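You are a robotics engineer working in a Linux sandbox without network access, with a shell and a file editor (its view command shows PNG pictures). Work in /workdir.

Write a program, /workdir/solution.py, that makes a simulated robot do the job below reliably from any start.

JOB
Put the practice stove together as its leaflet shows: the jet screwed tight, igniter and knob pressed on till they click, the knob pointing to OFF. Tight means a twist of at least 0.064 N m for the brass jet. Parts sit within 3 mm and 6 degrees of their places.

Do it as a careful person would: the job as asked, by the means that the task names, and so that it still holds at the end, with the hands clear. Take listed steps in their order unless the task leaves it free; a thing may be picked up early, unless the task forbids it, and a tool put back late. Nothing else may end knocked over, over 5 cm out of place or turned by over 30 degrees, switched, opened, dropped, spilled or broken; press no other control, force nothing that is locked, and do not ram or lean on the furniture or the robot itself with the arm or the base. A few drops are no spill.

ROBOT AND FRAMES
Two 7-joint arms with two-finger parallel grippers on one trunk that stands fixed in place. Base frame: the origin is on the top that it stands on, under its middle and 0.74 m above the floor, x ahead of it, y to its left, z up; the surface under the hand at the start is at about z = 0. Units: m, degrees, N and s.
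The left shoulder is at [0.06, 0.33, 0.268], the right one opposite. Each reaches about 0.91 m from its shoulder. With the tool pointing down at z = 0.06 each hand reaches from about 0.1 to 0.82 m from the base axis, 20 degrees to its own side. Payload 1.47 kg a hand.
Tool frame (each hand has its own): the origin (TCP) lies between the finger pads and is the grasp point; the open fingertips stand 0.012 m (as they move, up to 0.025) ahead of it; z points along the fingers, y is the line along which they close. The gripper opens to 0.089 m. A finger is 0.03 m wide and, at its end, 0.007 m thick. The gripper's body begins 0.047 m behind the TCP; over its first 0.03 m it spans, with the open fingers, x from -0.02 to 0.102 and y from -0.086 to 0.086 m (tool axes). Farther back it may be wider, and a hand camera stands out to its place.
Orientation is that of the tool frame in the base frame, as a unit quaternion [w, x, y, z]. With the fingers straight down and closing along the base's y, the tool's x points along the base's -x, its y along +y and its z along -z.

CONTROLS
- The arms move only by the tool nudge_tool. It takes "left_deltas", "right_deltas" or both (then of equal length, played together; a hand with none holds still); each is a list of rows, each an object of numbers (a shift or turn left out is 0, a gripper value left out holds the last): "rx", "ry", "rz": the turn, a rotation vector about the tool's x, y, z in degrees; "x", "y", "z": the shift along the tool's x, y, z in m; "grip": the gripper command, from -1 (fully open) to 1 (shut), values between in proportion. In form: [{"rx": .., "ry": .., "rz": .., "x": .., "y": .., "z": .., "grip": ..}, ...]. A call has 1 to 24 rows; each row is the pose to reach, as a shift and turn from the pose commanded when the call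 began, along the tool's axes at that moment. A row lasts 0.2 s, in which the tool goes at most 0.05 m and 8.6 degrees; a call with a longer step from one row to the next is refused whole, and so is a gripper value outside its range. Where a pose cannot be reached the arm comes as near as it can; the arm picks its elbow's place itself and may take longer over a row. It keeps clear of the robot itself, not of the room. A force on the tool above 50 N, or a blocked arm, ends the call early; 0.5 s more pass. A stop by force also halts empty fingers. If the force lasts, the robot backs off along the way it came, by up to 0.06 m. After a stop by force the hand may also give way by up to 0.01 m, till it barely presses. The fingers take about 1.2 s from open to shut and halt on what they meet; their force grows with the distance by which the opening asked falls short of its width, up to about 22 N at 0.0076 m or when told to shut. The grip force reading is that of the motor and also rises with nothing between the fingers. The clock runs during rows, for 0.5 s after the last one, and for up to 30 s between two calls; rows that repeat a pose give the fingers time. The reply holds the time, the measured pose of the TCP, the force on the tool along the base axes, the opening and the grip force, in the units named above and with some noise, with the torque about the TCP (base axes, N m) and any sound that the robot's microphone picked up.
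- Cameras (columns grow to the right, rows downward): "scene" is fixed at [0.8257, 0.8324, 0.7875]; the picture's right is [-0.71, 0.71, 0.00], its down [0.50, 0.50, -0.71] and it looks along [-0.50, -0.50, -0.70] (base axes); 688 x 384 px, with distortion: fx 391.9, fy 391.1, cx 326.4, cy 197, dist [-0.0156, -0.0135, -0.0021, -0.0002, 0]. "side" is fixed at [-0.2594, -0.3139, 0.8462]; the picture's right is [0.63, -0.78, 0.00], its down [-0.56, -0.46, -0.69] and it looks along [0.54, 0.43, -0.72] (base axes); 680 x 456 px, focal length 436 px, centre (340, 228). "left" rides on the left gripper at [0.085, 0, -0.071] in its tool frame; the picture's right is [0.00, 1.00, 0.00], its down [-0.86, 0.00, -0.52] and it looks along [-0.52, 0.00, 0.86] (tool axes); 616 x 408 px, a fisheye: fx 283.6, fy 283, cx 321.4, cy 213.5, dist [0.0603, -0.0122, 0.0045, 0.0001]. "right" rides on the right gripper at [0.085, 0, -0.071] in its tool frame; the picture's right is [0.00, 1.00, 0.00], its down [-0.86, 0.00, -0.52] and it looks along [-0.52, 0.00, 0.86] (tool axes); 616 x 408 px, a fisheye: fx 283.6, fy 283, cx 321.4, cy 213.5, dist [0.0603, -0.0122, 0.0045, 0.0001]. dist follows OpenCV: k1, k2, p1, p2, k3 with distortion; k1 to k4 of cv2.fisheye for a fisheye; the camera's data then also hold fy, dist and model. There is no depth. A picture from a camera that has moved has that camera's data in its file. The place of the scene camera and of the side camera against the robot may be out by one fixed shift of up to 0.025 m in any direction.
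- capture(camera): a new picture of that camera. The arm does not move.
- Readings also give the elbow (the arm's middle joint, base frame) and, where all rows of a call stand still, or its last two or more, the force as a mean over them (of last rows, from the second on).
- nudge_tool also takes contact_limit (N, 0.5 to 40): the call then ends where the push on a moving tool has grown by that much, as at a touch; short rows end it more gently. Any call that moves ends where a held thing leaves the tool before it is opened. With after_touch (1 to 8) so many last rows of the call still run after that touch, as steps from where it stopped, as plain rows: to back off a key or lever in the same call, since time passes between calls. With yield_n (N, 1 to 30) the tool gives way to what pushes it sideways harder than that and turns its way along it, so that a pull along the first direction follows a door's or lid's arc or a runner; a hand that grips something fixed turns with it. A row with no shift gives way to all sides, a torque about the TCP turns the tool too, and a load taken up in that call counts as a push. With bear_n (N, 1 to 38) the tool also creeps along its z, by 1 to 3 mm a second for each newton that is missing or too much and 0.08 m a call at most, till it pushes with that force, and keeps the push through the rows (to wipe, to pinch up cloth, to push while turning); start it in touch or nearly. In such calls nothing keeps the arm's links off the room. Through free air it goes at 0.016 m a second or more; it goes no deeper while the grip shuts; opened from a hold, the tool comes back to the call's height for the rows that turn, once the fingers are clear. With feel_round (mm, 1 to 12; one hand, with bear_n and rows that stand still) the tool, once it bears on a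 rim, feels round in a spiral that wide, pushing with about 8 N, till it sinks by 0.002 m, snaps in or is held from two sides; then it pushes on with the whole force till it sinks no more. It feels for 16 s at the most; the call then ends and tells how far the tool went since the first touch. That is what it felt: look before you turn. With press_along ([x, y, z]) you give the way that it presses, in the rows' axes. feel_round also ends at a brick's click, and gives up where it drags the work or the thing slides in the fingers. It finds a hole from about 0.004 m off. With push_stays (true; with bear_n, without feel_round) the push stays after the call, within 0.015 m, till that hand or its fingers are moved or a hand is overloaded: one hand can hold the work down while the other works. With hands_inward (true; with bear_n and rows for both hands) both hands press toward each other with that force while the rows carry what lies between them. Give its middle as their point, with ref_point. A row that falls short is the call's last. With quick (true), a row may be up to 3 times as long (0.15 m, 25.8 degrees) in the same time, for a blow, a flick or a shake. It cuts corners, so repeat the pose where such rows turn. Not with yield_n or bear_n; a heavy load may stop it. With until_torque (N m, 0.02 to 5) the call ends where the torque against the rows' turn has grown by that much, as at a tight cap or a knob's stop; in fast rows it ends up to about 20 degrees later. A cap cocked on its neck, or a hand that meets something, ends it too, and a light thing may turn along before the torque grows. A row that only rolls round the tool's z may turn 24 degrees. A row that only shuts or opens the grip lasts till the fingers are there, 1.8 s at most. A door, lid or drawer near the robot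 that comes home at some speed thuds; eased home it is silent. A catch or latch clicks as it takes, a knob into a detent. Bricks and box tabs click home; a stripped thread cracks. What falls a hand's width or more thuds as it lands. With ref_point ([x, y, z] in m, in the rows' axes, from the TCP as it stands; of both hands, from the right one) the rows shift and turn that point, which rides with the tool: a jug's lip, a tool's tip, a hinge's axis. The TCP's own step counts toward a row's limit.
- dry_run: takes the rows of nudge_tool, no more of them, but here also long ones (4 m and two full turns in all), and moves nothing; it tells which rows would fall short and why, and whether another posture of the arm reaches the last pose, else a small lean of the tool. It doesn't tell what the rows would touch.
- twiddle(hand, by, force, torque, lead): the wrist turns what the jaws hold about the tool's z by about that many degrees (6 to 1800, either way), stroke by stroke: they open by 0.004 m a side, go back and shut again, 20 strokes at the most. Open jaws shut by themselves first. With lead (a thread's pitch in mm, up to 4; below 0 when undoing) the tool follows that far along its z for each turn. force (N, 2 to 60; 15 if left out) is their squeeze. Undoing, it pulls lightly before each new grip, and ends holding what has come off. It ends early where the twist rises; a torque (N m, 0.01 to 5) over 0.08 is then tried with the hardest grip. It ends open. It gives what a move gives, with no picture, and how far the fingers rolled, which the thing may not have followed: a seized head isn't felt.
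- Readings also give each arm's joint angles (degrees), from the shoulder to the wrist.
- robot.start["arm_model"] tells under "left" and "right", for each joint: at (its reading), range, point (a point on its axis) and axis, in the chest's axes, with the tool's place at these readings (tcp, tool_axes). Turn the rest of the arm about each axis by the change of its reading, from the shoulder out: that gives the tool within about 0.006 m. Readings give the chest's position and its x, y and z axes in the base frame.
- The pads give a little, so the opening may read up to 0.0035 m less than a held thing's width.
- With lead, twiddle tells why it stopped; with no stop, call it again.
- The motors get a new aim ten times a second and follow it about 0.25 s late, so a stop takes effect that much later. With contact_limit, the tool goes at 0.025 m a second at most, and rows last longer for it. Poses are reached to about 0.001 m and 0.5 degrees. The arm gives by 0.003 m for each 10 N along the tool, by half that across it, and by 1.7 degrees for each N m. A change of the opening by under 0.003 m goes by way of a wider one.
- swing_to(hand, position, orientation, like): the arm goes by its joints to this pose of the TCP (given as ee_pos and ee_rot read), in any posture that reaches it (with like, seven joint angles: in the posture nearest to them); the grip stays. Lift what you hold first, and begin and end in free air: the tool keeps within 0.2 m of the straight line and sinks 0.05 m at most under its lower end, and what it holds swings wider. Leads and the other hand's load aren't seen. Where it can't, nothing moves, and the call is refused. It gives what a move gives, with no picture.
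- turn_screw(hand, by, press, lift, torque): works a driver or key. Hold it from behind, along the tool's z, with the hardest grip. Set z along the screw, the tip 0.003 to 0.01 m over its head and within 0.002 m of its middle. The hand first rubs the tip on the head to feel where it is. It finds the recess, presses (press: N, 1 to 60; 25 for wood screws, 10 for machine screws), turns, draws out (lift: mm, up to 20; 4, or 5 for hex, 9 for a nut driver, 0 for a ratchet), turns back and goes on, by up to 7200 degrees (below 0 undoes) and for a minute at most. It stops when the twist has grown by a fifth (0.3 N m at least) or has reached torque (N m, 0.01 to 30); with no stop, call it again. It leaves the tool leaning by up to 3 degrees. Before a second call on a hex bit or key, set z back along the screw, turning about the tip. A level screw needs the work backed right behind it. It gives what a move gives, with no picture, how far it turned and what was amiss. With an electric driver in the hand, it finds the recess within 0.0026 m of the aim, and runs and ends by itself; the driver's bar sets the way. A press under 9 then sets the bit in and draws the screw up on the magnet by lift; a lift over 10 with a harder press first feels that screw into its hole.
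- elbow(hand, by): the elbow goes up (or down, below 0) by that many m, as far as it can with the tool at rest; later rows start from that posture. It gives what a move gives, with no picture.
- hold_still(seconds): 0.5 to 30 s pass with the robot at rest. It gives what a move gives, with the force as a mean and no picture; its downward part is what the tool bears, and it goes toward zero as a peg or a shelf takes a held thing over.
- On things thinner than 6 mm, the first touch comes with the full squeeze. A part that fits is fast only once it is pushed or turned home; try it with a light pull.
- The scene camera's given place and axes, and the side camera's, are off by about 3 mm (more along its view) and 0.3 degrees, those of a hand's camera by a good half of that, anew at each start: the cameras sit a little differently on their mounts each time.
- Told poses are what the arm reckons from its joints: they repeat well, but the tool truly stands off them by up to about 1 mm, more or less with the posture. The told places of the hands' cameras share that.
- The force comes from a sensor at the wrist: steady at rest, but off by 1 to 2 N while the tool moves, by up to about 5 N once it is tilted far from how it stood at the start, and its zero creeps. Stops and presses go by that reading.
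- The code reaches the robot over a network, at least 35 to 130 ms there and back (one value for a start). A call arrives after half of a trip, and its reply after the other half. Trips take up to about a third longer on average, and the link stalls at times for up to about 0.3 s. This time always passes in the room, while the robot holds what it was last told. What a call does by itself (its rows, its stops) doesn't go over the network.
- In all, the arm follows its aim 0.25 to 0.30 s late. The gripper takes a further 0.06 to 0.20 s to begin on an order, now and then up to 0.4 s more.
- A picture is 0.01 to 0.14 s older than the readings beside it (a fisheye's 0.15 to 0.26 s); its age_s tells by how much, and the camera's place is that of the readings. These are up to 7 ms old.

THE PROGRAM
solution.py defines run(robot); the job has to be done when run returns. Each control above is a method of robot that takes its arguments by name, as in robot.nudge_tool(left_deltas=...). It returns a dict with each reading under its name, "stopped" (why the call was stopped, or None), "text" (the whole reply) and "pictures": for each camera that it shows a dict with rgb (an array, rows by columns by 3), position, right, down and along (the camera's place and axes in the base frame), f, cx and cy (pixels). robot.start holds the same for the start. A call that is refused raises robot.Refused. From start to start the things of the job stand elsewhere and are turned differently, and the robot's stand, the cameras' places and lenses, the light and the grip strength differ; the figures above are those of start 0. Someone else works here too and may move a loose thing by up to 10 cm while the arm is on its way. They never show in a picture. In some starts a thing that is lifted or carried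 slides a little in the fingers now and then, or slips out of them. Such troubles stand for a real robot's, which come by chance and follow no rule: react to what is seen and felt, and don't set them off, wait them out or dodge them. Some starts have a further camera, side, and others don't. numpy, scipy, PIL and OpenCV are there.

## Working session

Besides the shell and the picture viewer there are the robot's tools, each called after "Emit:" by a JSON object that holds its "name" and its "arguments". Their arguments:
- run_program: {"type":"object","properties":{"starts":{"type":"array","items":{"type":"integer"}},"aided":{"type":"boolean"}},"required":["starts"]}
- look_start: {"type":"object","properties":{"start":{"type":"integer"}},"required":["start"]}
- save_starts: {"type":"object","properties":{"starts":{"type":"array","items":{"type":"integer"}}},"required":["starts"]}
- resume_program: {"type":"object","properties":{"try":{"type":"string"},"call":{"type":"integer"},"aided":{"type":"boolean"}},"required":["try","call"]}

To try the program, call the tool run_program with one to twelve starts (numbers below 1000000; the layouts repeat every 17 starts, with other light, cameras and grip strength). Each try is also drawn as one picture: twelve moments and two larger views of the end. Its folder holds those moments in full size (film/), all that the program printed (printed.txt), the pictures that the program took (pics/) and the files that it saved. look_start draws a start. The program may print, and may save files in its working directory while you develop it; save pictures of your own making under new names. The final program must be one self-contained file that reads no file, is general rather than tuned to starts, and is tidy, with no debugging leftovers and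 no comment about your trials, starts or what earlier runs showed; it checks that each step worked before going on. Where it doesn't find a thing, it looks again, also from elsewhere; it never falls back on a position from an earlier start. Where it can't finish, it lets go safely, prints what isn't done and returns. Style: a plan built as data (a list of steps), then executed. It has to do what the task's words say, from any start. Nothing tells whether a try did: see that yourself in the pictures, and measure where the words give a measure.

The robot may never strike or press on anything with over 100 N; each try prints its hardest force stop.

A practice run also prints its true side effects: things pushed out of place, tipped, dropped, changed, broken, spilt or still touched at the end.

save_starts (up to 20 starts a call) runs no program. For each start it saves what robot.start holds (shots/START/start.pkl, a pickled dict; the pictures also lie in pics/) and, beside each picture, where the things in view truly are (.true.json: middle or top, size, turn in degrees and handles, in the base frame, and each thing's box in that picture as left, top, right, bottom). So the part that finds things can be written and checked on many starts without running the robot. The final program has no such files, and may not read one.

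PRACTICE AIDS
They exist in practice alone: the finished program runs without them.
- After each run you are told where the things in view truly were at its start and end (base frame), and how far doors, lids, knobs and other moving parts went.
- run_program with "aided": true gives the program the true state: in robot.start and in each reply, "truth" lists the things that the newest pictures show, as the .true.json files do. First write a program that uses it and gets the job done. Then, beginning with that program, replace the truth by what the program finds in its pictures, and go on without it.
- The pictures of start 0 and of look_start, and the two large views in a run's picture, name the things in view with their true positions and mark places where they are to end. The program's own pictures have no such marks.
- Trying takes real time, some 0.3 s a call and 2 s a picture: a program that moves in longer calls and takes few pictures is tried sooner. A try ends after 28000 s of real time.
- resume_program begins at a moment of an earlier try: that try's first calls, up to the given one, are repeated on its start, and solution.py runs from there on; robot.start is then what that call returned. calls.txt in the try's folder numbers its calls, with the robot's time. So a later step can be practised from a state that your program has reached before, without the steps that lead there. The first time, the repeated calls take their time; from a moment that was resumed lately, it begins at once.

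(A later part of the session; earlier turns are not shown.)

View /workdir/v/b.png

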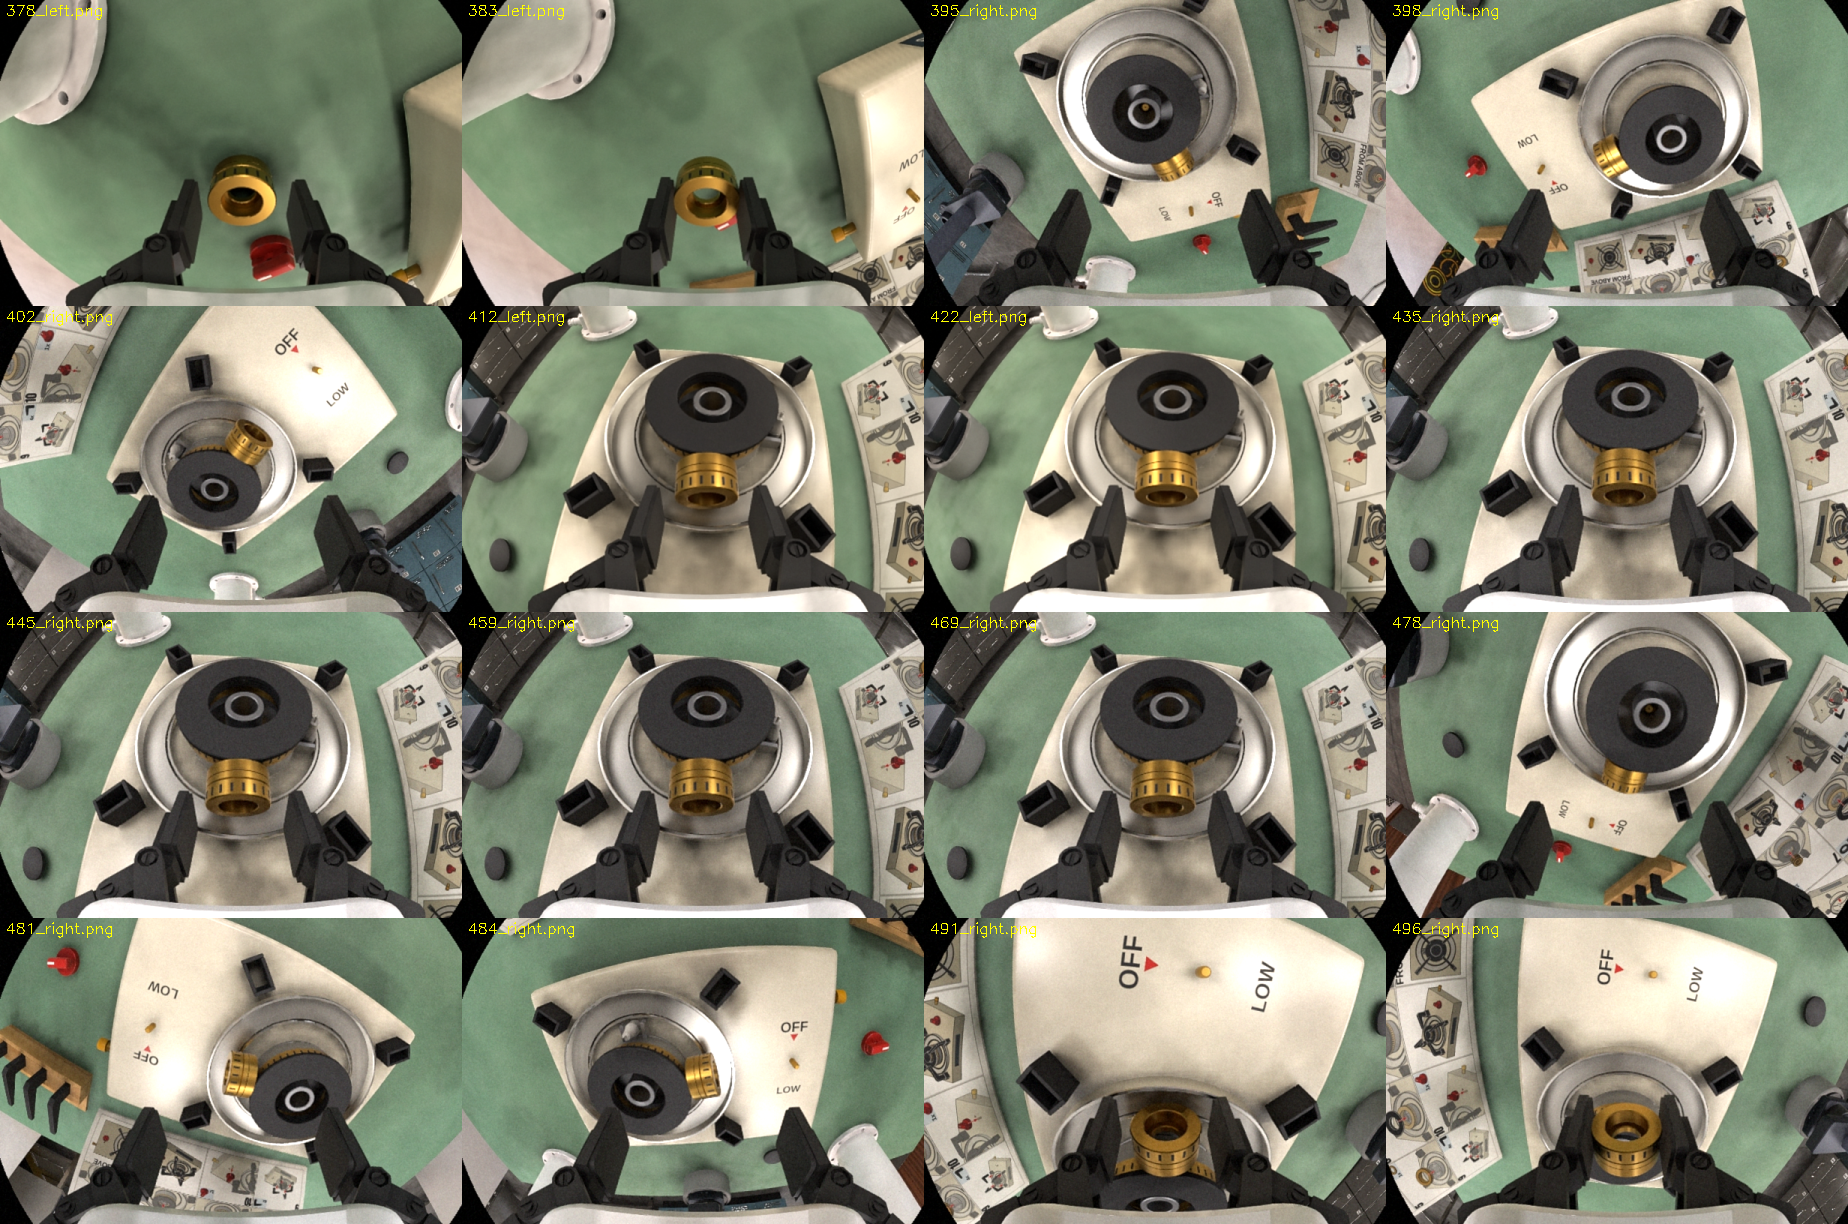

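View /workdir/v/a.png

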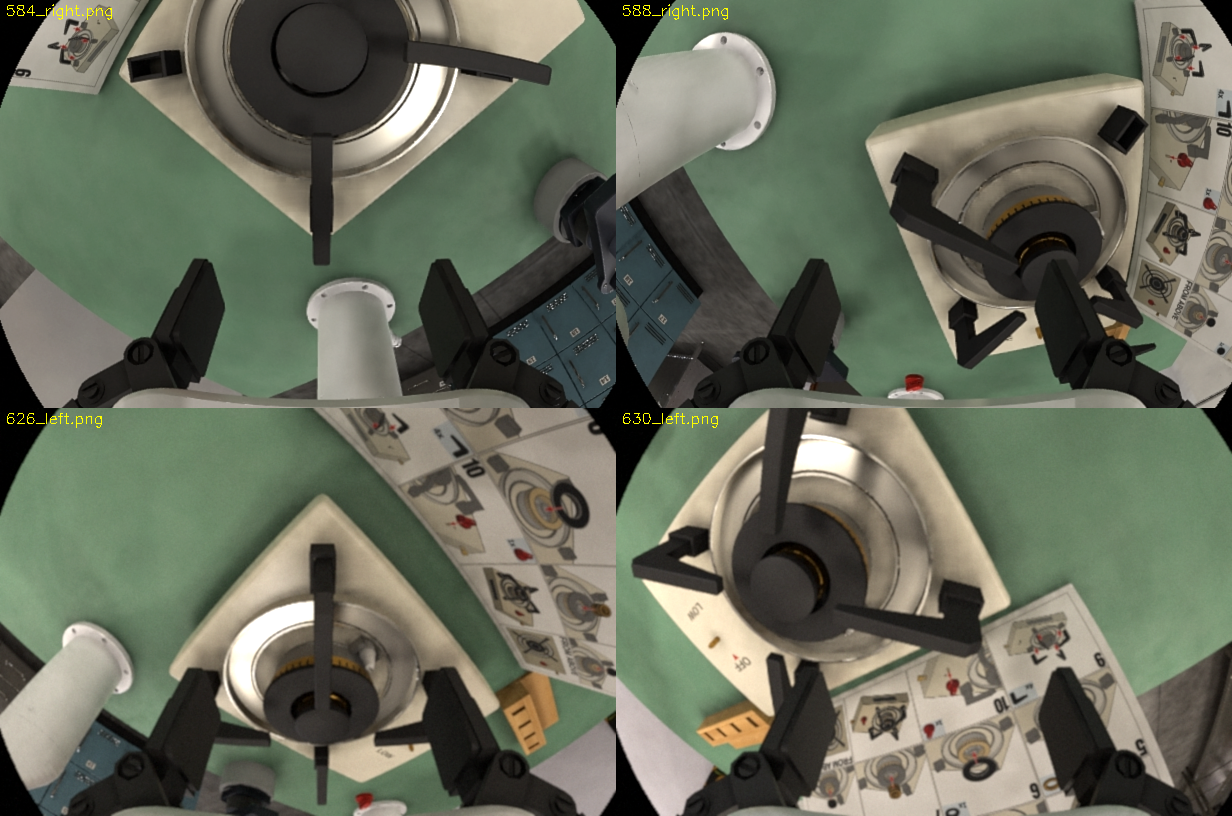

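```bash
cd /workdir; cat src/40_motion.py
```

```text
# ---------------------------------------------------------------- moving the arms

ARM_MARGIN, TRUNK_MARGIN = 0.024, 0.018
JOINT_WEIGHTS = np.array([1, 1.5, 1, 1, 0.7, 0.7, 0.2])
NO_BALLS = np.zeros((0, 4))
LOWER_ARM = np.flatnonzero(ARM_BALLS[:, 0] <= 2)
FIRST_MOVING = np.flatnonzero(ARM_BALLS[:, 0] >= 2)[0]
FIRST_OUTER = np.flatnonzero(ARM_BALLS[:, 0] >= 5)[0]


class Trouble(Exception):
    """Something went wrong that another attempt may mend."""


class Refusal(Trouble):
    """The robot does not take a call."""


class Dropped(Trouble):
    """The held part has left the fingers, with the tool at about this pose."""

    def __init__(self, tool):
        super().__init__("it slipped out of the fingers")
        self.tool = tool


class Missing(Trouble):
    """The part does not lie as it was thought to."""


class OutOfReach(Missing):
    """No hand can get at the part."""


class Hopeless(Exception):
    """The job cannot be finished."""


# Besides the troubles, what a poor picture can make the geometry raise.
MISHAPS = (Trouble, ValueError, IndexError, cv2.error)


def shortest_way(nodes, tolls, passable):
    """The cheapest chain of passable steps from the first posture to the second."""
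    lengths = (norm((nodes[:, None] - nodes) * JOINT_WEIGHTS, axis=2) + 4) * (tolls[:, None] + tolls)
    checked = set()
    while True:
        distance, before = dijkstra(lengths, indices=0, return_predecessors=True)
        if not np.isfinite(distance[1]):
            return None
        path = [1]
        while path[0] != 0:
            path.insert(0, before[path[0]])
        for a, b in set(zip(path, path[1:])) - checked:
            checked.add((a, b))
            if not passable(nodes[a], nodes[b]):
                lengths[a, b] = lengths[b, a] = np.inf
        if np.isfinite(lengths[path[:-1], path[1:]]).all():
            return list(nodes[path[1:]])


def grow_together(ends, limits, passable):
    """Grows random trees of postures from both ends; returns the branches on which they meet."""
    chance, trees = np.random.default_rng(0), [[[end]] for end in ends]

    def extend(tree, aim, strides):
        branch = tree[np.argmin(norm((np.array([each[-1] for each in tree]) - aim) * JOINT_WEIGHTS, axis=1))]
        for _ in range(strides):
            node = branch[-1] + (aim - branch[-1]) * min(1, 15 / (norm((aim - branch[-1]) * JOINT_WEIGHTS) + 1e-9))
            if np.allclose(branch[-1], aim) or not passable(branch[-1], node):
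                break
            branch = branch + [node]
            tree.append(branch)
        return branch

    for _ in range(500):
        trees.sort(key=len)
        middle = ends[0] + chance.uniform() * (ends[1] - ends[0])
        first = extend(trees[0], np.clip(middle + chance.normal(0, 45, 7), *limits.T), 3)
        second = extend(trees[1], first[-1], 40)
        if np.allclose(first[-1], second[-1]):
            return np.array(first + second[:-1])
    return np.zeros((0, 7))


class Rig:
    """The robot, its newest readings and the things that its arms must keep clear of."""

    def __init__(self, robot):
        self.robot = robot
        self.now = dict(robot.start)
        self.solids, self.heard = {}, ""
        self.arms = [Arm(self, "left"), Arm(self, "right")]

    def call(self, control, **arguments):
        try:
            reply = getattr(self.robot, control)(**arguments)
        except self.robot.Refused as refusal:
            raise Refusal(f"{control} was refused: {refusal}") from refusal
        self.now.update(reply)
        self.heard += "".join(line for line in reply["text"].splitlines() if line.startswith("heard"))
        return reply

    def obstacles(self, without=()):
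        return [solid for name, group in self.solids.items() if name not in without for solid in group]


class Arm:
    def __init__(self, rig, name):
        self.rig, self.name = rig, name
        self.chain = Chain(rig.robot.start, name)
        self.mount_error, self.calibrated, self.balance = np.eye(4), False, None
        self.load, self.held_width, self.checked_at = NO_BALLS, None, self.pose
        self.side = np.sign(self.chain.shoulder[1])
        self.rest = np.array([-35.0, -35, 0, 135, 0, 80, -90])

    def reading(self, name):
        return np.array(self.rig.now[f"{self.name}_{name}"], float)

    @property
    def other(self):
        return next(arm for arm in self.rig.arms if arm is not self)

    @property
    def posture(self):
        return self.reading("joint angles")

    @property
    def opening(self):
        return float(np.clip(self.reading("opening"), 0, FULL_OPENING))

    @property
    def pose(self):
        return frame(self.reading("ee_pos"), Rotation.from_quat(np.roll(self.reading("ee_rot"), -1)).as_matrix())

    def tool_balls(self):
        return np.vstack([hand_balls(self.opening), self.load])

    def take(self, load):
        """Notes that the fingers now hold a load, given as balls in the tool frame, or nothing."""
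        self.load, self.held_width = (NO_BALLS, None) if load is None else (load, self.opening)

    def clearance(self, postures, tool_balls, obstacles, other_posture=None):
        """For each posture, the least gap to the obstacles and, beyond the margin it keeps, to the robot itself."""
        centres, radii = self.chain.balls(postures, tool_balls)
        others, other_radii = self.other.chain.balls(
            np.array([self.other.posture if other_posture is None else other_posture]), self.other.tool_balls())

        def between(first, first_radii, second, second_radii):
            squares = ((first ** 2).sum(-1)[:, :, None] + (second ** 2).sum(-1)[:, None]
                       - 2 * first @ second.transpose(0, 2, 1))
            return (np.sqrt(np.maximum(squares, 0)) - first_radii[:, None] - second_radii).min((1, 2))

        moving, moving_radii = centres[:, FIRST_MOVING:], radii[FIRST_MOVING:]
        outer, outer_radii = centres[:, FIRST_OUTER:], radii[FIRST_OUTER:]
        own = [between(moving, moving_radii, others, other_radii) - ARM_MARGIN,
               between(outer, outer_radii, centres[:, LOWER_ARM], radii[LOWER_ARM]) - ARM_MARGIN,
               *((solid.distance(moving) - moving_radii).min(1) - TRUNK_MARGIN for solid in TRUNK)]
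        fingers = 0.03 * (moving_radii < 0.009)
        return np.min([2 * np.min(own, axis=0), (moving[..., 2] - moving_radii + fingers).min(1),
                       *((solid.distance(moving) - moving_radii).min(1) for solid in obstacles)], axis=0)

    def awkwardness(self, postures):
        """Plain postures, with the elbow up and no joint near its limit, cost least."""
        near_limit = np.maximum(0, 1 - self.chain.play(postures) / 8) + np.maximum(0, np.abs(postures[:, 6]) - 135) / 25
        return (np.abs(postures[:, 2]) / 80 + np.abs(postures[:, 4]) / 120 + near_limit
                + np.maximum(0, 55 - postures[:, 3]) / 30 + np.maximum(0, postures[:, 3] - 166) / 6)

    def options(self, poses, tool_balls, obstacles, back_off=0.0, wrist=None):
        """Clear postures for the poses, best first, as (cost, index of the pose, posture).

        With back_off, the way up from the pose must be clear as well; the posture is that of its upper end.
        With wrist, the sixth joint has to bend to that side."""
        centres = np.array([apply(pose, tool_balls[:, :3]) for pose in poses])
        gaps = np.array([centres[..., 2], *(solid.distance(centres) for solid in TRUNK + obstacles)])
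        gaps = (gaps - tool_balls[:, 3]).min((0, 2))
        if gaps.max() < 0.002:
            return []
        postures, index = self.chain.postures_for(np.array(poses)[gaps >= 0.002])
        index = np.flatnonzero(gaps >= 0.002)[index]
        if wrist is not None:
            keep = postures[:, 5] * wrist > 0
            postures, index = postures[keep], index[keep]
        gap, cost = np.full(len(index), np.inf), np.zeros(len(index))
        for rise in np.linspace(0, back_off, 1 + int(np.ceil(back_off / 0.04))):
            if not len(index):
                return []
            raised = np.array([moved(poses[number], rise * UP) for number in index])
            postures, good = self.chain.solve(raised, postures, rounds=6)
            gap = np.minimum(gap, self.clearance(postures, tool_balls, obstacles, self.other.rest))
            cost = np.maximum(cost, self.awkwardness(postures))
            good &= gap > 0.002
            postures, index, gap, cost = postures[good], index[good], gap[good], cost[good]
        cost += 3 * np.maximum(0, 1 - gap / 0.025) ** 2
        return [(cost[number], index[number], postures[number]) for number in np.argsort(cost)]

    def detours(self, start, goal):
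        """Postures worth passing through: along the way at several heights, and round the shoulder higher up."""
        low, high = sorted(self.chain.pose(end)[2, 3] for end in (start, goal))
        poses, seeds = [], []
        for share, pull in [*itertools.product((0, 1), (0, -0.4)), *itertools.product((0.25, 0.5, 0.75), (0, 0.3))]:
            seed = start + share * (goal - start)
            pose = self.chain.pose(seed)
            pose[:2, 3] += pull * (self.chain.shoulder[:2] - pose[:2, 3])
            for height in (low, high, high + 0.05, high + 0.12, high + 0.22):
                poses.append(frame((*pose[:2, 3], height), pose[:3, :3]))
                seeds.append(seed)
        raised, good = self.chain.solve(np.array(poses), seeds, rounds=12)
        ring = [(bearing, lean, 0, bend, 0, 180 - lean - bend, end[6]) if end[5] > 0 else
                (bearing, lean, 0, bend, 165 * np.sign(end[4]), lean + bend - 180, end[6])
                for bearing in np.linspace(start[0], goal[0], 3) for lean, bend in ((-45, 140), (-15, 110))
                for end in (start, goal)]
        return np.vstack([raised[good], ring])

    def route(self, start, goal, balls, obstacles, other_posture=None, low=False):
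        """A short clear way by the joints to a posture, as a list of postures; None if none is found."""
        ends = np.array([start, goal])
        room = self.clearance(ends, balls, obstacles, other_posture) - 0.002

        def clear(postures):
            """Close to its ends the way may be as tight as these are."""
            away = norm(self.chain.points_at(postures)[:, None] - self.chain.points_at(ends), axis=2)
            needed = np.minimum(margin, (room + slope * away).min(1))
            return self.clearance(postures, balls, obstacles, other_posture) >= needed

        def passable(first, second):
            return clear(np.linspace(first, second, 3 + int(np.abs(first - second).max() / 2.5))).all()

        nodes = self.detours(*ends)
        for margin, slope, sought in ((0.025, 0.15, False), (0.014, 0.08, False), (0.012, 0.05, True)):
            if sought:
                nodes = grow_together(ends, self.chain.limits + (6, -6), passable)
            between = np.vstack([ends, nodes[clear(nodes)]]) if len(nodes) else ends
            heights = self.chain.points_at(between)[:, 2] if low else np.ones(len(between))
            way = shortest_way(between, 0.05 + heights, passable)
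            if way:
                return way
        return None

    def check(self, reply):
        way, self.checked_at = (self.pose - self.checked_at)[:3, 3], self.pose
        if self.held_width is not None and ("left the tool" in (reply["stopped"] or "")
                                            or self.opening < min(0.5 * self.held_width, self.held_width - 0.001)):
            raise Dropped(moved(self.pose, -way / 2))
        return reply

    def travel(self, goal):
        """Goes to a posture through free air; False if no way is found."""
        if np.abs(self.posture - goal).max() < 6 and norm((self.pose - self.chain.pose(goal))[:3, 3]) < 0.008:
            return True
        way = self.route(self.posture, goal, self.tool_balls(), self.rig.obstacles(), low=len(self.load))
        if way is None:
            return False
        for node in way:
            start = self.posture
            stride = (15, 15, 15, 15, 30, 30, 60) if len(self.load) else (45, 45, 45, 45, 45, 45, 360)
            shares = list(np.linspace(0, 1, 2 + int((np.abs(node - start) / stride).max()))[1:])
            if start[5] * node[5] < 0:
                shares.append(start[5] / (start[5] - node[5]))
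            for share in sorted(shares):
                posture = start + share * (node - start)
                pose = self.chain.pose(posture)
                try:
                    reply = self.rig.call("swing_to", hand=self.name, position=pose[:3, 3].tolist(),
                                          orientation=np.roll(Rotation.from_matrix(pose[:3, :3]).as_quat(), 1).tolist(),
                                          like=posture.tolist())
                except Refusal:
                    return False
                if self.check(reply)["stopped"]:
                    raise Trouble(f"the {self.name} arm was stopped on its way: {reply['stopped']}")
        return True

    def park(self):
        if np.abs(self.posture - self.rest).max() > 5 and not self.travel(self.rest):
            raise Trouble(f"the {self.name} arm finds no way to its rest")

    def go_to_any(self, poses):
        """Goes to the handiest of the poses; returns it, or None."""
        self.other.park()
        wrist = None if self.held_width is None else self.posture[5]
        options = self.options(poses, self.tool_balls(), self.rig.obstacles(), wrist=wrist)
        options.sort(key=lambda option: option[0] + np.abs(option[2] - self.posture).max() / 150)
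        for _, number, posture in options[:8]:
            if self.travel(posture):
                return poses[number]
        return None

    def rows_to(self, pose, step):
        change = inv(self.pose) @ pose
        change = np.r_[change[:3, 3], unspin(change[:3, :3])]
        count = min(int(np.ceil(max(norm(change[:3]) / step, norm(change[3:]) / 8, 0.01))), 24)
        return [dict(zip(("x", "y", "z", "rx", "ry", "rz"), (change * row / count).tolist()))
                for row in range(1, count + 1)]

    def nudge(self, rows, **how):
        return self.check(self.rig.call("nudge_tool", **{f"{self.name}_deltas": rows}, **how))

    def move(self, pose, step=0.02, **how):
        """Moves the tool in a straight line; True if it met something."""
        return bool(self.nudge(self.rows_to(pose, step), **how)["stopped"])

    def approach(self, pose):
        """Comes down to a grip, at the last along the fingers, and stops at a touch."""
        if norm(pose[:2, 2]) < 0.1 or not self.move(drawn_back(pose), 0.005, contact_limit=4):
            self.move(pose, 0.005, contact_limit=4)

    def withdraw(self, rise):
        if norm(self.pose[:2, 2]) > 0.1:
            self.move(drawn_back(self.pose), 0.01)
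        self.move(moved(self.pose, rise * UP), 0.01)

    def settle(self, pose):
        """Moves to a pose nearby as exactly as the arm can."""
        for _ in range(3):
            if self.move(pose, contact_limit=10):
                raise Trouble(f"the {self.name} hand met something")
            miss = inv(self.pose) @ pose
            if norm(miss[:3, 3]) < 0.00025 and norm(unspin(miss[:3, :3])) < 0.3:
                return
        if norm(miss[:3, 3]) > 0.002:
            raise Trouble(f"the {self.name} arm does not reach its aim")

    def set_opening(self, opening):
        if abs(self.opening - opening) > 0.001:
            self.nudge([{"grip": float(np.clip(1 - 2 * opening / FULL_OPENING, -1, 1))}])

    def look(self):
        self.check(self.rig.call("hold_still", seconds=0.5))
        return View(self.rig.call("capture", camera=self.name)["pictures"][self.name], self)
```

```bash
cd /workdir/dev; for f in x_debug.py x_seated.py x_only.py x_drop2.py x_drop.py; do echo "### $f"; cat $f; done
```

```text
### x_debug.py


# ---- debugging hooks (development only)
import pickle, time, traceback, builtins, sys, resource
np.set_printoptions(precision=1, suppress=True, linewidth=200)
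LOG = open('log.txt', 'a')
STATE = dict(n=0, calls=0, rig=None, tag='survey', t0=time.time(), fits=[])
def log(*a):
    builtins.print(f"[{STATE['calls']} {STATE['rig'].now['clock']:.0f}s]" if STATE['rig'] else '', *a, file=LOG, flush=True)
def print(*a):
    log('PRINT', *a)
    if not globals().get('QUIET') or str(a[0]).startswith(('Not done', 'The stove', 'Giving')): builtins.print(*a)
_call = Rig.call
def call(self, control, **kw):
    STATE['rig'] = self
    try: r = _call(self, control, **kw)
    except Refusal as e:
        log('REFUSED', control, str(e)[:200], np.array(kw.get('like', 0)).round(0)); raise
    STATE['calls'] += 1
    extra = [l[:110] for l in r['text'].split('\n') if l.startswith(('heard', 'fingers rolled', 'the right tool went', 'the left tool went')) or 'short' in l]
    if r.get('stopped') or extra: log('   ', control, {k: v for k, v in kw.items() if k in ('contact_limit', 'bear_n', 'feel_round')}, (r.get('stopped') or '')[:90], extra)
    if control == 'capture': STATE['pic'] = r['pictures'][kw['camera']]
    return r
Rig.call = call
_look = Arm.look
def look(self):
    v = _look(self); STATE['n'] += 1; f = sys._getframe(1)
    if f.f_code.co_name == 'look_round': f = f.f_back
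    v.tag = f"{STATE['n']:03d}_{STATE['tag']}_{f.f_code.co_name}".replace(' ', '-')
    pic = dict(STATE['pic']); pic['rgb'] = cv2.imencode('.png', np.ascontiguousarray(pic['rgb']))[1]; b = STATE['bench']
    pickle.dump(dict(pic=pic, r={k: x for k, x in self.rig.now.items() if k != 'pictures'}, arm=self.name, mount=self.mount_error, cal=self.calibrated, balance=self.balance,
                     poses=dict(b.poses), call=STATE['calls'], seated={s.name: p for s, p in b.seated.items()}, table=(b.table_edges, b.bare_spots, b.bare_room),
                     mounts={a.name: (a.mount_error, a.balance) for a in self.rig.arms}), open(v.tag + '.pkl', 'wb'))
    return v
Arm.look = look
TN = {'igniter': 'spark igniter', 'jet': 'brass jet', 'flame ring': 'brass flame ring', 'crown': 'brass crown', 'knob': 'stove knob'}
def trues(step):
    n = TN.get(step.name, step.name.rstrip(' 1234'))
    return [t for t in STATE['rig'].now.get('truth') or [] if t['name'] == n]
def versus(step, pose):
    c = trues(step); at = apply(pose, step.part.middle)
    if not c: return '| no truth, at %s tilt %.0f' % (at * 1000, tilt_of(pose))
    t = min(c, key=lambda t: norm(np.array(t['centre']) - at))
    return f"| truth-est {(np.array(t['centre']) - at) * 1000} tilt {t['tilt']} vs {tilt_of(pose):.1f}"
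_fit = fit
def fit(views, *a, **k):
    f = _fit(views, *a, **k); STATE['fits'].append(f); return f
def wrap_method(cls, name, after):
    old = getattr(cls, name)
    def new(self, *a, **k):
        STATE['fits'] = []; t = time.process_time()
        r = old(self, *a, **k)
        after(self, r, *a, **k)
        if time.process_time() - t > 12 and name in ('plan', 'route', 'guesses', 'recognise'): log('slow', name, '%.0f' % (time.process_time() - t))
        return r
    setattr(cls, name, new)
def sups():
    F = STATE['fits']
    return 'none' if not F else f'{F[0].support:.2f}/{F[0].count}' + (f' max {max(f.support for f in F):.2f}' if len(F) > 1 else '')
wrap_method(Bench, 'refine', lambda s, r, step, view: log(' refine', view.tag, r, sups(), versus(step, s.poses[step.name])))
wrap_method(Bench, 'find_fixture', lambda s, r, f, v: log('fixture', f.name, r, sups(), s.poses.get(f.name, np.eye(4))[:2, 3] * 1000))
wrap_method(Bench, 'calibrate', lambda s, r, arm: log('calibrated', arm.name, arm.mount_error[:3, 3] * 1000, s.stove[:2, 3] * 1000, '%.2f' % yaw_of(s.stove)))
wrap_method(Bench, 'survey', lambda s, r: log('survey misses', [x.name for x in s.steps if x.name not in s.poses]))
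wrap_method(Bench, 'sight_stove', lambda s, r, *a: log(' stove', sups(), s.stove[:2, 3] * 1000, '%.2f' % yaw_of(s.stove)))
wrap_method(Bench, 'guesses', lambda s, r, step, views, middle, half, cell, *a: log('  guesses', views[0].tag[:3], '%.2f' % half[0], [f"{g[0]:.2f}{'f' if g[2] else 't'}" for g in r[:5]], versus(step, r[0][1]) if r else ''))
wrap_method(Bench, 'recognise', lambda s, r, step, views, place: log(' RECOGNISE', views[0].tag, len(views), place * 1000, '%.2f' % r[0], bool(r[0]), sups(), versus(step, r[1]) if r[0] else [(t['centre'], t['tilt']) for t in trues(step)]))
_way = Bench.which_way_up
def which_way_up(self, step, views, depths, found):
    r = STATE['found'] = _way(self, step, views, depths, found)
    if step.part.waist: log('  way up: %.0f key %.2f -> %.0f key %.2f; other %.2f' % (tilt_of(found.pose), found.key_support, tilt_of(r.pose), r.key_support, STATE['fits'][-1].key_support))
    return r
Bench.which_way_up = which_way_up
wrap_method(Bench, 'lead', lambda s, r, step, views, areas, tried: log(' LEAD', views[0].tag, None if r is None else r * 1000, [(t['centre'], t['tilt']) for t in trues(step)]))
def sits(s, r, step, seat, *a):
    f = STATE['found']; off = inv(s.stove @ seat) @ f.pose
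    log(' SITS', r, f'{f.support:.2f}/{f.count} key {f.key_support:.2f}', (apply(off, step.part.middle) - step.part.middle) * 1000, 'tilt %.1f yaw %.1f' % (tilt_of(off), yaw_of(off)), versus(step, s.stove @ seat))
wrap_method(Bench, 'sits_right', sits)
wrap_method(Planner, 'plan', lambda s, r: log(' plan', r.arm.name, 'seat' if r.to_seat else f'spot {r.goal[:3, 3] * 1000}', 'from', r.source[:3, 3] * 1000, 'q', r.posture.round(0), r.end.round(0), 'lean %.0f w %.0f reach %.0f tool tilt %.0f goal tilt %.0f' % (180 - tilt_of(r.planned), r.hold.width * 1000, r.hold.reach * 1000, 180 - tilt_of(r.source @ r.planned), tilt_of(r.goal))))
wrap_method(Arm, 'route', lambda s, r, a, goal, *x, **k: r is None and log('   no route', s.name, a.round(0), goal.round(0)))
_mg = Fitter.measure_grip
def measure_grip(self, view):
    e = self.errand; STATE['fits'] = []; g0 = e.grip; _mg(self, view); d = inv(e.grip) @ g0
    log(' grip', view.tag, sups(), 'open %.1f' % (e.arm.opening * 1000), 'moved', apply(inv(e.grip), self.part.middle) * 1000 - apply(inv(g0), self.part.middle) * 1000, unspin(d[:3, :3]), versus(self.step, view.tool @ inv(e.grip)))
Fitter.measure_grip = measure_grip
wrap_method(Fitter, 'insert', lambda s, r, aside: log(' insert', r, (inv(s.errand.goal) @ s.errand.arm.pose @ inv(s.errand.grip))[:3, 3] * 1000))
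_perform = Fitter.perform
def perform(self):
    step = self.step
    STATE['tag'] = step.name; STATE['fitter'] = self; log('=====', step.name, 'real %.0f' % (time.time() - STATE['t0']))
    if globals().get('ONLY') and not step.name.startswith(ONLY): return True
    if not globals().get('GO_ON'): return _perform(self)
    try: return _perform(self)
    except Hopeless as e:
        print('SKIPPED', step.name, e)
        if any(a.held_width is not None for a in self.rig.arms): raise
        return True
Fitter.perform = perform
_check = Arm.check
def check(self, reply):
    try: return _check(self, reply)
    except Dropped:
        log('  DROP at', self.pose[:3, 3] * 1000, 'open %.1f' % (self.opening * 1000), (reply['stopped'] or '')[:60]); raise
Arm.check = check
_init = Bench.__init__
def init(self, *a):
    _init(self, *a); STATE['bench'] = self
Bench.__init__ = init
_run = run
def run(robot):
    pickle.dump({k: v for k, v in dict(robot.start).items() if k != 'pictures'}, open('start.pkl', 'wb'))
    try: _run(robot)
    except Exception:
        log(traceback.format_exc()); builtins.print('CRASH', traceback.format_exc()[-600:])
    log('end, real %.0f cpu %.0f MB %.0f' % (time.time() - STATE['t0'], time.process_time(), resource.getrusage(resource.RUSAGE_SELF).ru_maxrss / 1000))
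### x_seated.py


# ---- development only: resume with the first steps done
QUIET = True
_survey = Bench.survey
def survey(self):
    _survey(self)
    for step in PLAN[:DONE]:
        self.forget(step.name); self.doubts.pop(step.name, None)
        self.seated[step] = self.seats(step)[0]; self.seated[step] = inv(self.stove) @ self.seated[step]
        self.note(step.name, step.part, self.stove @ self.seated[step])
    if DOUBT is not None:
        self.forget(PLAN[DONE].name); self.doubts[PLAN[DONE].name] = np.array(DOUBT)
Bench.survey = survey
### x_only.py

DONE, DOUBT, ONLY, ROUNDS = 6, (.288, .077, .11), ("crown",), 8
### x_drop2.py


# ---- development only: lets parts fall on purpose, to practise the recovery
QUIET = GO_ON = True
ROUNDS = 12
ONLY = ('igniter', 'pan')
DROPS = dict(rng=None, done=set(), left=None)
ODDS = {'igniter': 0, 'jet': .8, 'knob': .7, 'drip ring': .35, 'burner cup': .35, 'flame ring': .35, 'flame ring cover': .35, 'crown': .5, 'crown cap': .5}
_bring = Fitter.bring
def bring(self):
    if DROPS['rng'] is None: DROPS['rng'] = np.random.default_rng(int(abs(self.bench.stove[0, 3]) * 1e7))
    rng, e = DROPS['rng'], self.errand; arm = e.arm
    if self.step.name not in DROPS['done']:
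        DROPS['done'].add(self.step.name)
        if rng.uniform() < ODDS.get(self.step.name, 1):
            way = [arm.posture] + (arm.route(arm.posture, e.end, arm.tool_balls(), self.rig.obstacles(), low=True) or [])
            lengths = np.r_[0, np.cumsum([np.abs(b - a)[:6].max() + 1e-3 for a, b in zip(way, way[1:])])]
            at = lambda s: np.array([np.interp(s, lengths, np.array(way)[:, j]) for j in range(7)])
            s = max(rng.uniform(-.4, .5), 0) * lengths[-1]
            arm.travel(at(max(s - 7, 0)))
            rows = arm.rows_to(arm.chain.pose(at(min(s + 7, lengths[-1]))), rng.uniform(.012, .03)) if s else [{}]
            rows += [dict(rows[-1]) for _ in range(3)]
            for row in rows[max(len(rows) // 2 - 2, 0):]: row['grip'] = float(1 - 2 * (arm.opening + .012) / FULL_OPENING)
            self.rig.call('nudge_tool', **{arm.name + '_deltas': rows})
            log('  INJECTED drop, share %.2f' % (s / lengths[-1]))
            arm.check(dict(stopped='left the tool'))
    _bring(self)
Fitter.bring = bring
_search = Bench.search
def search(self, step, near):
    if near is not None and self.close_in(step, near): return
    raise Hopeless('not seen nearby')
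Bench.search = search
### x_drop.py


# ---- development only: lets parts fall on purpose, to practise the recovery
QUIET = GO_ON = True
ROUNDS = 12
DROPS = dict(rng=None, done=set(), left=None)
ODDS = {'igniter': .9, 'jet': .8, 'knob': .7, 'drip ring': .35, 'burner cup': .35, 'flame ring': .35, 'flame ring cover': .35, 'crown': .5, 'crown cap': .5}
_bring = Fitter.bring
def bring(self):
    if DROPS['rng'] is None: DROPS['rng'] = np.random.default_rng(int(abs(self.bench.stove[0, 3]) * 1e7))
    rng, e = DROPS['rng'], self.errand; arm = e.arm
    if self.step.name not in DROPS['done']:
        DROPS['done'].add(self.step.name)
        if rng.uniform() < ODDS.get(self.step.name, .55):
            way = [arm.posture] + (arm.route(arm.posture, e.end, arm.tool_balls(), self.rig.obstacles(), low=True) or [])
            lengths = np.r_[0, np.cumsum([np.abs(b - a)[:6].max() + 1e-3 for a, b in zip(way, way[1:])])]
            at = lambda s: np.array([np.interp(s, lengths, np.array(way)[:, j]) for j in range(7)])
            s = rng.uniform() ** 1.3 * lengths[-1]
            arm.travel(at(max(s - 7, 0)))
            rows = arm.rows_to(arm.chain.pose(at(min(s + 7, lengths[-1]))), rng.uniform(.012, .03))
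            rows += [dict(rows[-1]) for _ in range(3)]
            for row in rows[max(len(rows) // 2 - 2, 0):]: row['grip'] = float(1 - 2 * (arm.opening + .012) / FULL_OPENING)
            self.rig.call('nudge_tool', **{arm.name + '_deltas': rows})
            log('  INJECTED drop, share %.2f' % (s / lengths[-1]))
            arm.check(dict(stopped='left the tool'))
    _bring(self)
Fitter.bring = bring
_search = Bench.search
def search(self, step, near):
    if near is not None and self.close_in(step, near): return
    raise Hopeless('not seen nearby')
Bench.search = search
```

```bash
cd /workdir; cat src/10_geometry.py; sed -n 1,62p src/20_kinematics.py; grep -n "def depth" -A42 src/30_camera.py
```

```text
# ---------------------------------------------------------------- geometry

UP = np.array([0.0, 0.0, 1.0])
TOOL_DOWN = np.diag([-1.0, 1.0, -1.0])


def spin(vector):
    """Rotation matrix of a rotation vector in degrees."""
    return Rotation.from_rotvec(vector, degrees=True).as_matrix()


def unspin(matrix):
    return Rotation.from_matrix(matrix).as_rotvec(degrees=True)


def frame(position=(0, 0, 0), rotation=np.eye(3)):
    pose = np.eye(4)
    pose[:3, :3], pose[:3, 3] = rotation, position
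    return pose


def upright(x=0.0, y=0.0, z=0.0, yaw=0.0):
    return frame((x, y, z), spin((0, 0, yaw)))


def tool_pose(position, yaw, pitch=0.0, roll=0.0):
    """Fingers down; at yaw 0 the camera sits toward -x, and a pitch of 31 makes it look straight down."""
    return frame(position, spin((0, 0, yaw)) @ TOOL_DOWN @ spin((0, pitch, 0)) @ spin((roll, 0, 0)))


def moved(pose, shift):
    """The pose shifted along the axes that it is given in."""
    return frame(pose[:3, 3] + shift, pose[:3, :3])


def drawn_back(tool, rise=0.0):
    """A leaning tool drawn back along its fingers, then raised."""
    return moved(tool, rise * UP - 0.025 * norm(tool[:2, 2]) * tool[:3, 2])


def apply(pose, points):
    return np.asarray(points, float) @ pose[:3, :3].T + pose[:3, 3]


def yaw_of(pose):
    return np.degrees(np.arctan2(pose[1, 0], pose[0, 0]))


def tilt_of(pose):
    return np.degrees(np.arccos(np.clip(pose[2, 2], -1, 1)))


def wrap(angle):
    return (angle + 180.0) % 360.0 - 180.0


def apart(a, b):
    """Level distance between two poses."""
    return norm(a[:2, 3] - b[:2, 3])


def circle(radius, z, x=0.0, y=0.0, count=36):
    angle = np.linspace(0, 2 * np.pi, count, endpoint=False)
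    return np.c_[x + radius * np.cos(angle), y + radius * np.sin(angle), np.full(count, z)]


def lathe(*profile, x=0.0, y=0.0, count=36):
    """Corners of a round body with these (radius, height) pairs."""
    return np.vstack([circle(radius, z, x, y, count) for radius, z in profile])


def box(xs, ys, zs):
    return np.array(list(itertools.product(xs, ys, zs)), float)


# ---------------------------------------------------------------- the arms' shape and reach

FULL_OPENING = 0.089
FINGER_HALF_WIDTH = 0.015

# Balls round the right arm as it stands straight up: link, x, y, z from the shoulder, radius. The left mirrors it.
ARM_BALLS = np.array([
    (0, 0, 0, -0.27, 0.064), (0, -0.06, 0, -0.24, 0.035), (0, 0, 0, -0.22, 0.05), (0, 0, 0, -0.19, 0.05),
    (0, 0, 0, -0.16, 0.05), (0, 0, 0, -0.13, 0.05), (1, 0, 0, -0.1, 0.05), (1, 0, 0, -0.07, 0.05),
    (1, 0, 0, -0.035, 0.052), (1, 0, 0, 0, 0.054), (2, 0, 0.06, 0, 0.058), (2, 0, 0.065, 0.06, 0.052),
    (2, 0, 0.055, 0.11, 0.055), (2, 0, 0, 0.12, 0.05), (2, 0, 0, 0.175, 0.05), (3, 0.015, -0.01, 0.235, 0.056),
    (3, 0.0525, 0.005, 0.293, 0.056), (4, 0.0525, -0.055, 0.293, 0.055), (4, 0.01, -0.055, 0.345, 0.055),
    (4, -0.025, -0.02, 0.39, 0.056), (4, -0.025, 0, 0.44, 0.046), (5, -0.025, -0.005, 0.49, 0.045),
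    (5, -0.025, -0.05, 0.535, 0.04), (5, -0.025, -0.06, 0.585, 0.038), (5, -0.025, -0.05, 0.635, 0.042),
    (6, -0.03, 0, 0.635, 0.046), (6, -0.07, 0, 0.64, 0.046), (6, -0.101, 0, 0.625, 0.044),
    (6, -0.101, 0, 0.67, 0.044)])
# Balls round the gripper's body and its camera: x, y, z in the tool frame, radius.
HAND_BALLS = np.array([
    (0, 0, -0.175, 0.045), (0, -0.012, -0.135, 0.042), (0, 0.012, -0.135, 0.042), (0, -0.02, -0.1, 0.037),
    (0, 0.02, -0.1, 0.037), (-0.04, 0, -0.1, 0.027), (0.055, 0, -0.113, 0.012), (0.093, 0, -0.084, 0.024),
    *((x, y, -0.062, 0.017) for x in (-0.013, 0.013) for y in (-0.038, -0.013, 0.013, 0.038))])


def fingertip(opening):
    """How far the fingertips stand ahead of the TCP; they swing on 55 mm links."""
    return 0.0253 - 1.05 * (0.055 - np.sqrt(0.055 ** 2 - (opening / 2 - 0.01) ** 2))


def hand_balls(opening):
    tip, side = fingertip(opening), opening / 2
    knuckle = np.array([np.interp(opening, (0, 0.045, 0.089), values)
                        for values in ((0.044, 0.064, 0.078), (-0.042, -0.049, -0.067))])
    root = np.array([side + 0.009, tip - 0.05])
    finger = [(x, side + 0.004, tip - 0.009, 0.005) for x in (-0.011, 0, 0.011)]
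    finger += [(x, side + 0.006, tip - back, 0.008) for x in (-0.008, 0.008) for back in (0.02, 0.034)]
    finger += [(0, *(root + share * (knuckle - root)), 0.012) for share in (0, 0.5, 1)]
    return np.vstack([HAND_BALLS, finger, np.array(finger) * (1, -1, 1, 1)])


@dataclass
class Solid:
    """A box, or an upright cylinder, that the arms keep clear of."""
    pose: np.ndarray
    half: tuple
    round: bool = False

    @staticmethod
    def block(pose, xs, ys, zs):
        low, high = np.array([xs, ys, zs]).T
        return Solid(pose @ frame((low + high) / 2), (high - low) / 2)

    @staticmethod
    def drum(pose, radius, height):
        return Solid(pose @ upright(z=height / 2), (radius, radius, height / 2), True)

    def distance(self, points):
        local = np.abs((points - self.pose[:3, 3]) @ self.pose[:3, :3])
        if self.round:
            local = np.stack([np.hypot(local[..., 0], local[..., 1]), local[..., 2]], -1)
        gap = local - self.half[-local.shape[-1]:]
        return norm(np.maximum(gap, 0), axis=-1) + np.minimum(gap.max(-1), 0)

137:    def depth(self, solids=(), masked=False):
138-        """How far each pixel sees before it meets the robot or one of the solids; 0 where it is blind or masked."""
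139-        row, column = np.indices(self.size)[:, 1::3, 1::3]
140-        rays, eye = self.rays(np.stack([column, row], -1)).astype(np.float32), self.pose[:3, 3]
141-        depth = np.full(row.shape, 9.0)
142-        for solid in [*TRUNK, *solids]:
143-            start, way = apply(inv(solid.pose), eye), rays @ solid.pose[:3, :3] + 1e-12
144-            half = np.add(solid.half, (0.003, 0.003, 0))
145-            near, far = np.sort([(-half - start) / way, (half - start) / way], axis=0)
146-            if solid.round:
147-                level = (way[..., :2] ** 2).sum(-1)
148-                nearest = -(way[..., :2] @ start[:2]) / level
149-                chord = np.sqrt(np.maximum(nearest ** 2 - (start[:2] @ start[:2] - half[0] ** 2) / level, 0))
150-                near[..., 0], far[..., 0] = nearest - chord, nearest + chord
151-            near = np.maximum(near.max(-1), 0)
152-            depth = np.minimum(depth, np.where(near < far.min(-1), near, 9))
153-        for (centres,), radii in self.robot_balls:
154-            for centre, radius in zip(centres - eye, radii):
155-                along = rays @ centre
156-                hit = along > np.sqrt(max(centre @ centre - radius ** 2, 0))
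157-                depth[hit] = np.minimum(depth[hit], along[hit] - radius)
158-        depth = cv2.resize(depth.astype(np.float32), self.size[::-1], interpolation=cv2.INTER_NEAREST)
159-        return depth * ~(self.blind() | masked)
160-
161-    def edges(self, pixels, normals, tone, reach):
162-        """How far out along each normal the strongest edge lies, and its strength."""
163-        steps = np.arange(-reach - 1, reach + 1.01, 0.25)
164-        profile = 0
165-        for aside in (-0.7, 0, 0.7):
166-            spots = ((pixels + aside * normals[:, ::-1] * (1, -1))[:, None]
167-                     + steps[:, None] * normals[:, None]).astype(np.float32)
168-            profile = profile + cv2.remap(self.rgb, spots[..., 0], spots[..., 1], cv2.INTER_CUBIC) / 3
169-        slope = 4 * ndimage.gaussian_filter1d(profile, 2.5, axis=1, order=1, mode="nearest")[:, 3:-3]
170-        slope = norm(slope, axis=2) / 1.7 if tone == "any" else -slope @ TONES[tone]
171-        before, peak, after = slope[:, :-2], slope[:, 1:-1], slope[:, 2:]
172-        best = (np.arange(len(slope)), np.where((peak >= before) & (peak >= after), peak, 0).argmax(1))
173-        before, peak, after = before[best], peak[best], after[best]
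174-        offset = 0.125 * np.clip((before - after) / np.minimum(before - 2 * peak + after, -1e-9), -2, 2)
175-        return steps[4:-4][best[1]] + offset, peak * (peak >= before) * (peak >= after)
176-
177-
178-# ---------------------------------------------------------------- fitting shapes to pictures
179-
```

```bash
cd /workdir/dev; cat off.py; cat w4.py | head -40
```

```text
import pickle,glob,json,sys,os,time
def boot(*extra):
    g={}
    for f in sorted(glob.glob('/workdir/src/[0-9]*.py'))+list(extra): exec(compile(open(f).read(),f,'exec'),g)
    return g
class Fake:
    class Refused(Exception): pass
    def __init__(s,start): s.start=start
def shot(s):
    st=pickle.load(open(f'/workdir/shots/{s}/start.pkl','rb')); T=[]
    for f in glob.glob(f'/workdir/shots/{s}/pics/*.true.json'):
        d=json.load(open(f)); d=d if isinstance(d,list) else d.get('things',d)
        for t in d:
            if not any(t['name']==u['name'] and t['centre']==u['centre'] for u in T): T.append(t)
    st['truth']=T
    return Fake(st)
class Run:
    def __init__(s,g,run):
        s.g=g; s.dir='/workdir/runs/'+run
        n=int(run.split('start')[1])
        s.robot=Fake(pickle.load(open(s.dir+'/start.pkl','rb'))) if os.path.exists(s.dir+'/start.pkl') else shot(n%17)
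        s.rig=g['Rig'](s.robot)
    def has(s,f): return os.path.exists(f'{s.dir}/{f}.pkl')
    def view(s,f):
        d=pickle.load(open(f'{s.dir}/{f}.pkl','rb')); s.rig.now.update(d['r'])
        arm=[a for a in s.rig.arms if a.name==d['arm']][0]
        v=s.g['View'](d['pic'],arm); v.raw=d['pic']['rgb']; v.r=d['r']; v.tag=f
        return v
def overlay(g,v,pieces,pose,size=300,depth=None,pad=30,full=False,gain=1.3,text=''):
    import cv2,numpy as np
    S=4; im=cv2.convertScaleAbs(cv2.resize(np.ascontiguousarray(v.raw[:,:,::-1]),None,fx=S,fy=S,interpolation=cv2.INTER_CUBIC),alpha=gain)
    T=np.linalg.inv(v.pose)@pose
    P,n,e,st,_=g['edge_samples'](v,pieces,T,v.depth() if depth is None else depth,2)
    U=v.pixels(g['apply'](T,P)); ok=(np.abs(((U-e)*n).sum(1))<0.8)&(st>0.024)
    U=(U+.5)*S
    for u,o in zip(U,ok): cv2.circle(im,tuple(u.astype(int)),2 if full else 1,(255,255,0) if o else (0,0,255),-1)
    if full: return cv2.resize(im,(size,int(size*408/616)),interpolation=cv2.INTER_AREA)
    if not len(U): U=(v.pixels(g['apply'](np.linalg.inv(v.pose),pose[:3,3]))[None]+.5)*S
    mid=(U.min(0)+U.max(0))/2; sz=int((U.max(0)-U.min(0)).max()+pad*2)
    im=cv2.resize(cv2.getRectSubPix(im,(sz,sz),tuple(map(float,mid))),(size,size),interpolation=cv2.INTER_AREA)
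    cv2.putText(im,text or v.tag,(3,12),0,0.4,(0,255,255),1)
    return im
NAMES={'igniter':'spark igniter','jet':'brass jet','drip':'drip ring','cup':'burner cup','flame':'brass flame ring','cover':'flame ring cover','crown':'brass crown','cap':'crown cap','knob':'stove knob','prong':'pan prong'}
def tpose(g,t):
    up=g['upright']; n=t['name']; p=up(*t['centre'][:2],t['centre'][2]-t['size'][2]/2,t['yaw'])
    if n=='burner cup': p=p@up(0,-0.007,0,90)
    if n=='stove knob': p=p@up(yaw=90)
    if n=='pan prong': p=p@up(0.031,0,0,180)
    if n=='practice stove': p=up(t['centre'][0],t['centre'][1]+.0555,0)
    return p
def true_near(g,v,key):
    import numpy as np
    c=[t for t in v.r['truth'] if t['name']==NAMES[key.rstrip('0123')]]
    if not c: return None
    return tpose(g,min(c,key=lambda t:np.linalg.norm(np.array(t['centre'])-v.tool[:3,3])))
def calibrate(g,r):
    import numpy as np
    inv=np.linalg.inv; nudged=g['nudged']
    S=tpose(g,[t for t in r.robot.start['truth'] if t['name']=='practice stove'][0])
    V0=[r.view(f'{k}_done') for k in NAMES if r.has(f'{k}_done') and k!='knob']
    for a in r.rig.arms:
        V=[v for v in V0 if v.arm is a]
        if not V: continue
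        ch,sup,n=g['solve_outlines'](V,g['STOVE'].pieces,lambda c:[inv(v.told@nudged(c[6:]))@S@nudged(c) for v in V],[.0007,.0007,1e-5,.1,.1,.2,.002,.002,.002,.2,.2,.2],10)
        a.mount_error=nudged(ch[6:]); a.calibrated=True; a.S=S@nudged(ch)
    return S
class Try:
    def __init__(s,g,run):
        s.g=g; s.dir=glob.glob('/workdir/runs/'+run+'*')[0]; s.robot=Fake(pickle.load(open(s.dir+'/start.pkl','rb'))); s.rig=g['Rig'](s.robot)
        s.bench=g['Bench'](s.rig,g['PLAN']); s.steps={x.name:x for x in g['PLAN']}
    def tags(s,pat='*'): return sorted(os.path.basename(f)[:-4] for f in glob.glob(f'{s.dir}/[0-9][0-9][0-9]_{pat}.pkl'))
    def view(s,n):
        import cv2
        f=glob.glob(f'{s.dir}/{n:03d}_*.pkl')[0] if isinstance(n,int) else f'{s.dir}/{n}.pkl'
        d=pickle.load(open(f,'rb')); s.rig.now.update(d['r']); pic=dict(d['pic']); pic['rgb']=cv2.imdecode(pic['rgb'],1)
        arm=[a for a in s.rig.arms if a.name==d['arm']][0]; arm.balance=d['balance']
        if d['cal']: arm.mount_error,arm.calibrated=d['mount'],True
        v=s.g['View'](pic,arm); v.raw=pic['rgb']; v.r=d['r']; v.tag=os.path.basename(f)[:-4]; v.poses=d['poses']; v.call=d['call']
        s.bench.poses={}; s.rig.solids={}
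        shapes={**{k:x.part for k,x in s.steps.items()},**{x.name:x for x in (s.g['STOVE'],s.g['LEAFLET'],s.g['HOLDER'])}}
        s.bench.seated={}
        for k,p in d['poses'].items(): s.bench.note(k,shapes[k],p)
        s.bench.seated={s.steps[k]:p for k,p in d.get('seated',{}).items()}
        if 'table' in d: s.bench.table_edges,s.bench.bare_spots,s.bench.bare_room=d['table']
        return v
import sys
from h7 import *
src=open('u3.py').read(); exec(src[src.index('def c85'):src.index('def count')])
for c in (c85(),case(2,54)):
    s,rig,b,log,st,Q=c
    t0=time.time()
    try: print(do(rig,b,None,log,st))
    except Trouble as e: print('**',e)
    print(time.time()-t0)
```

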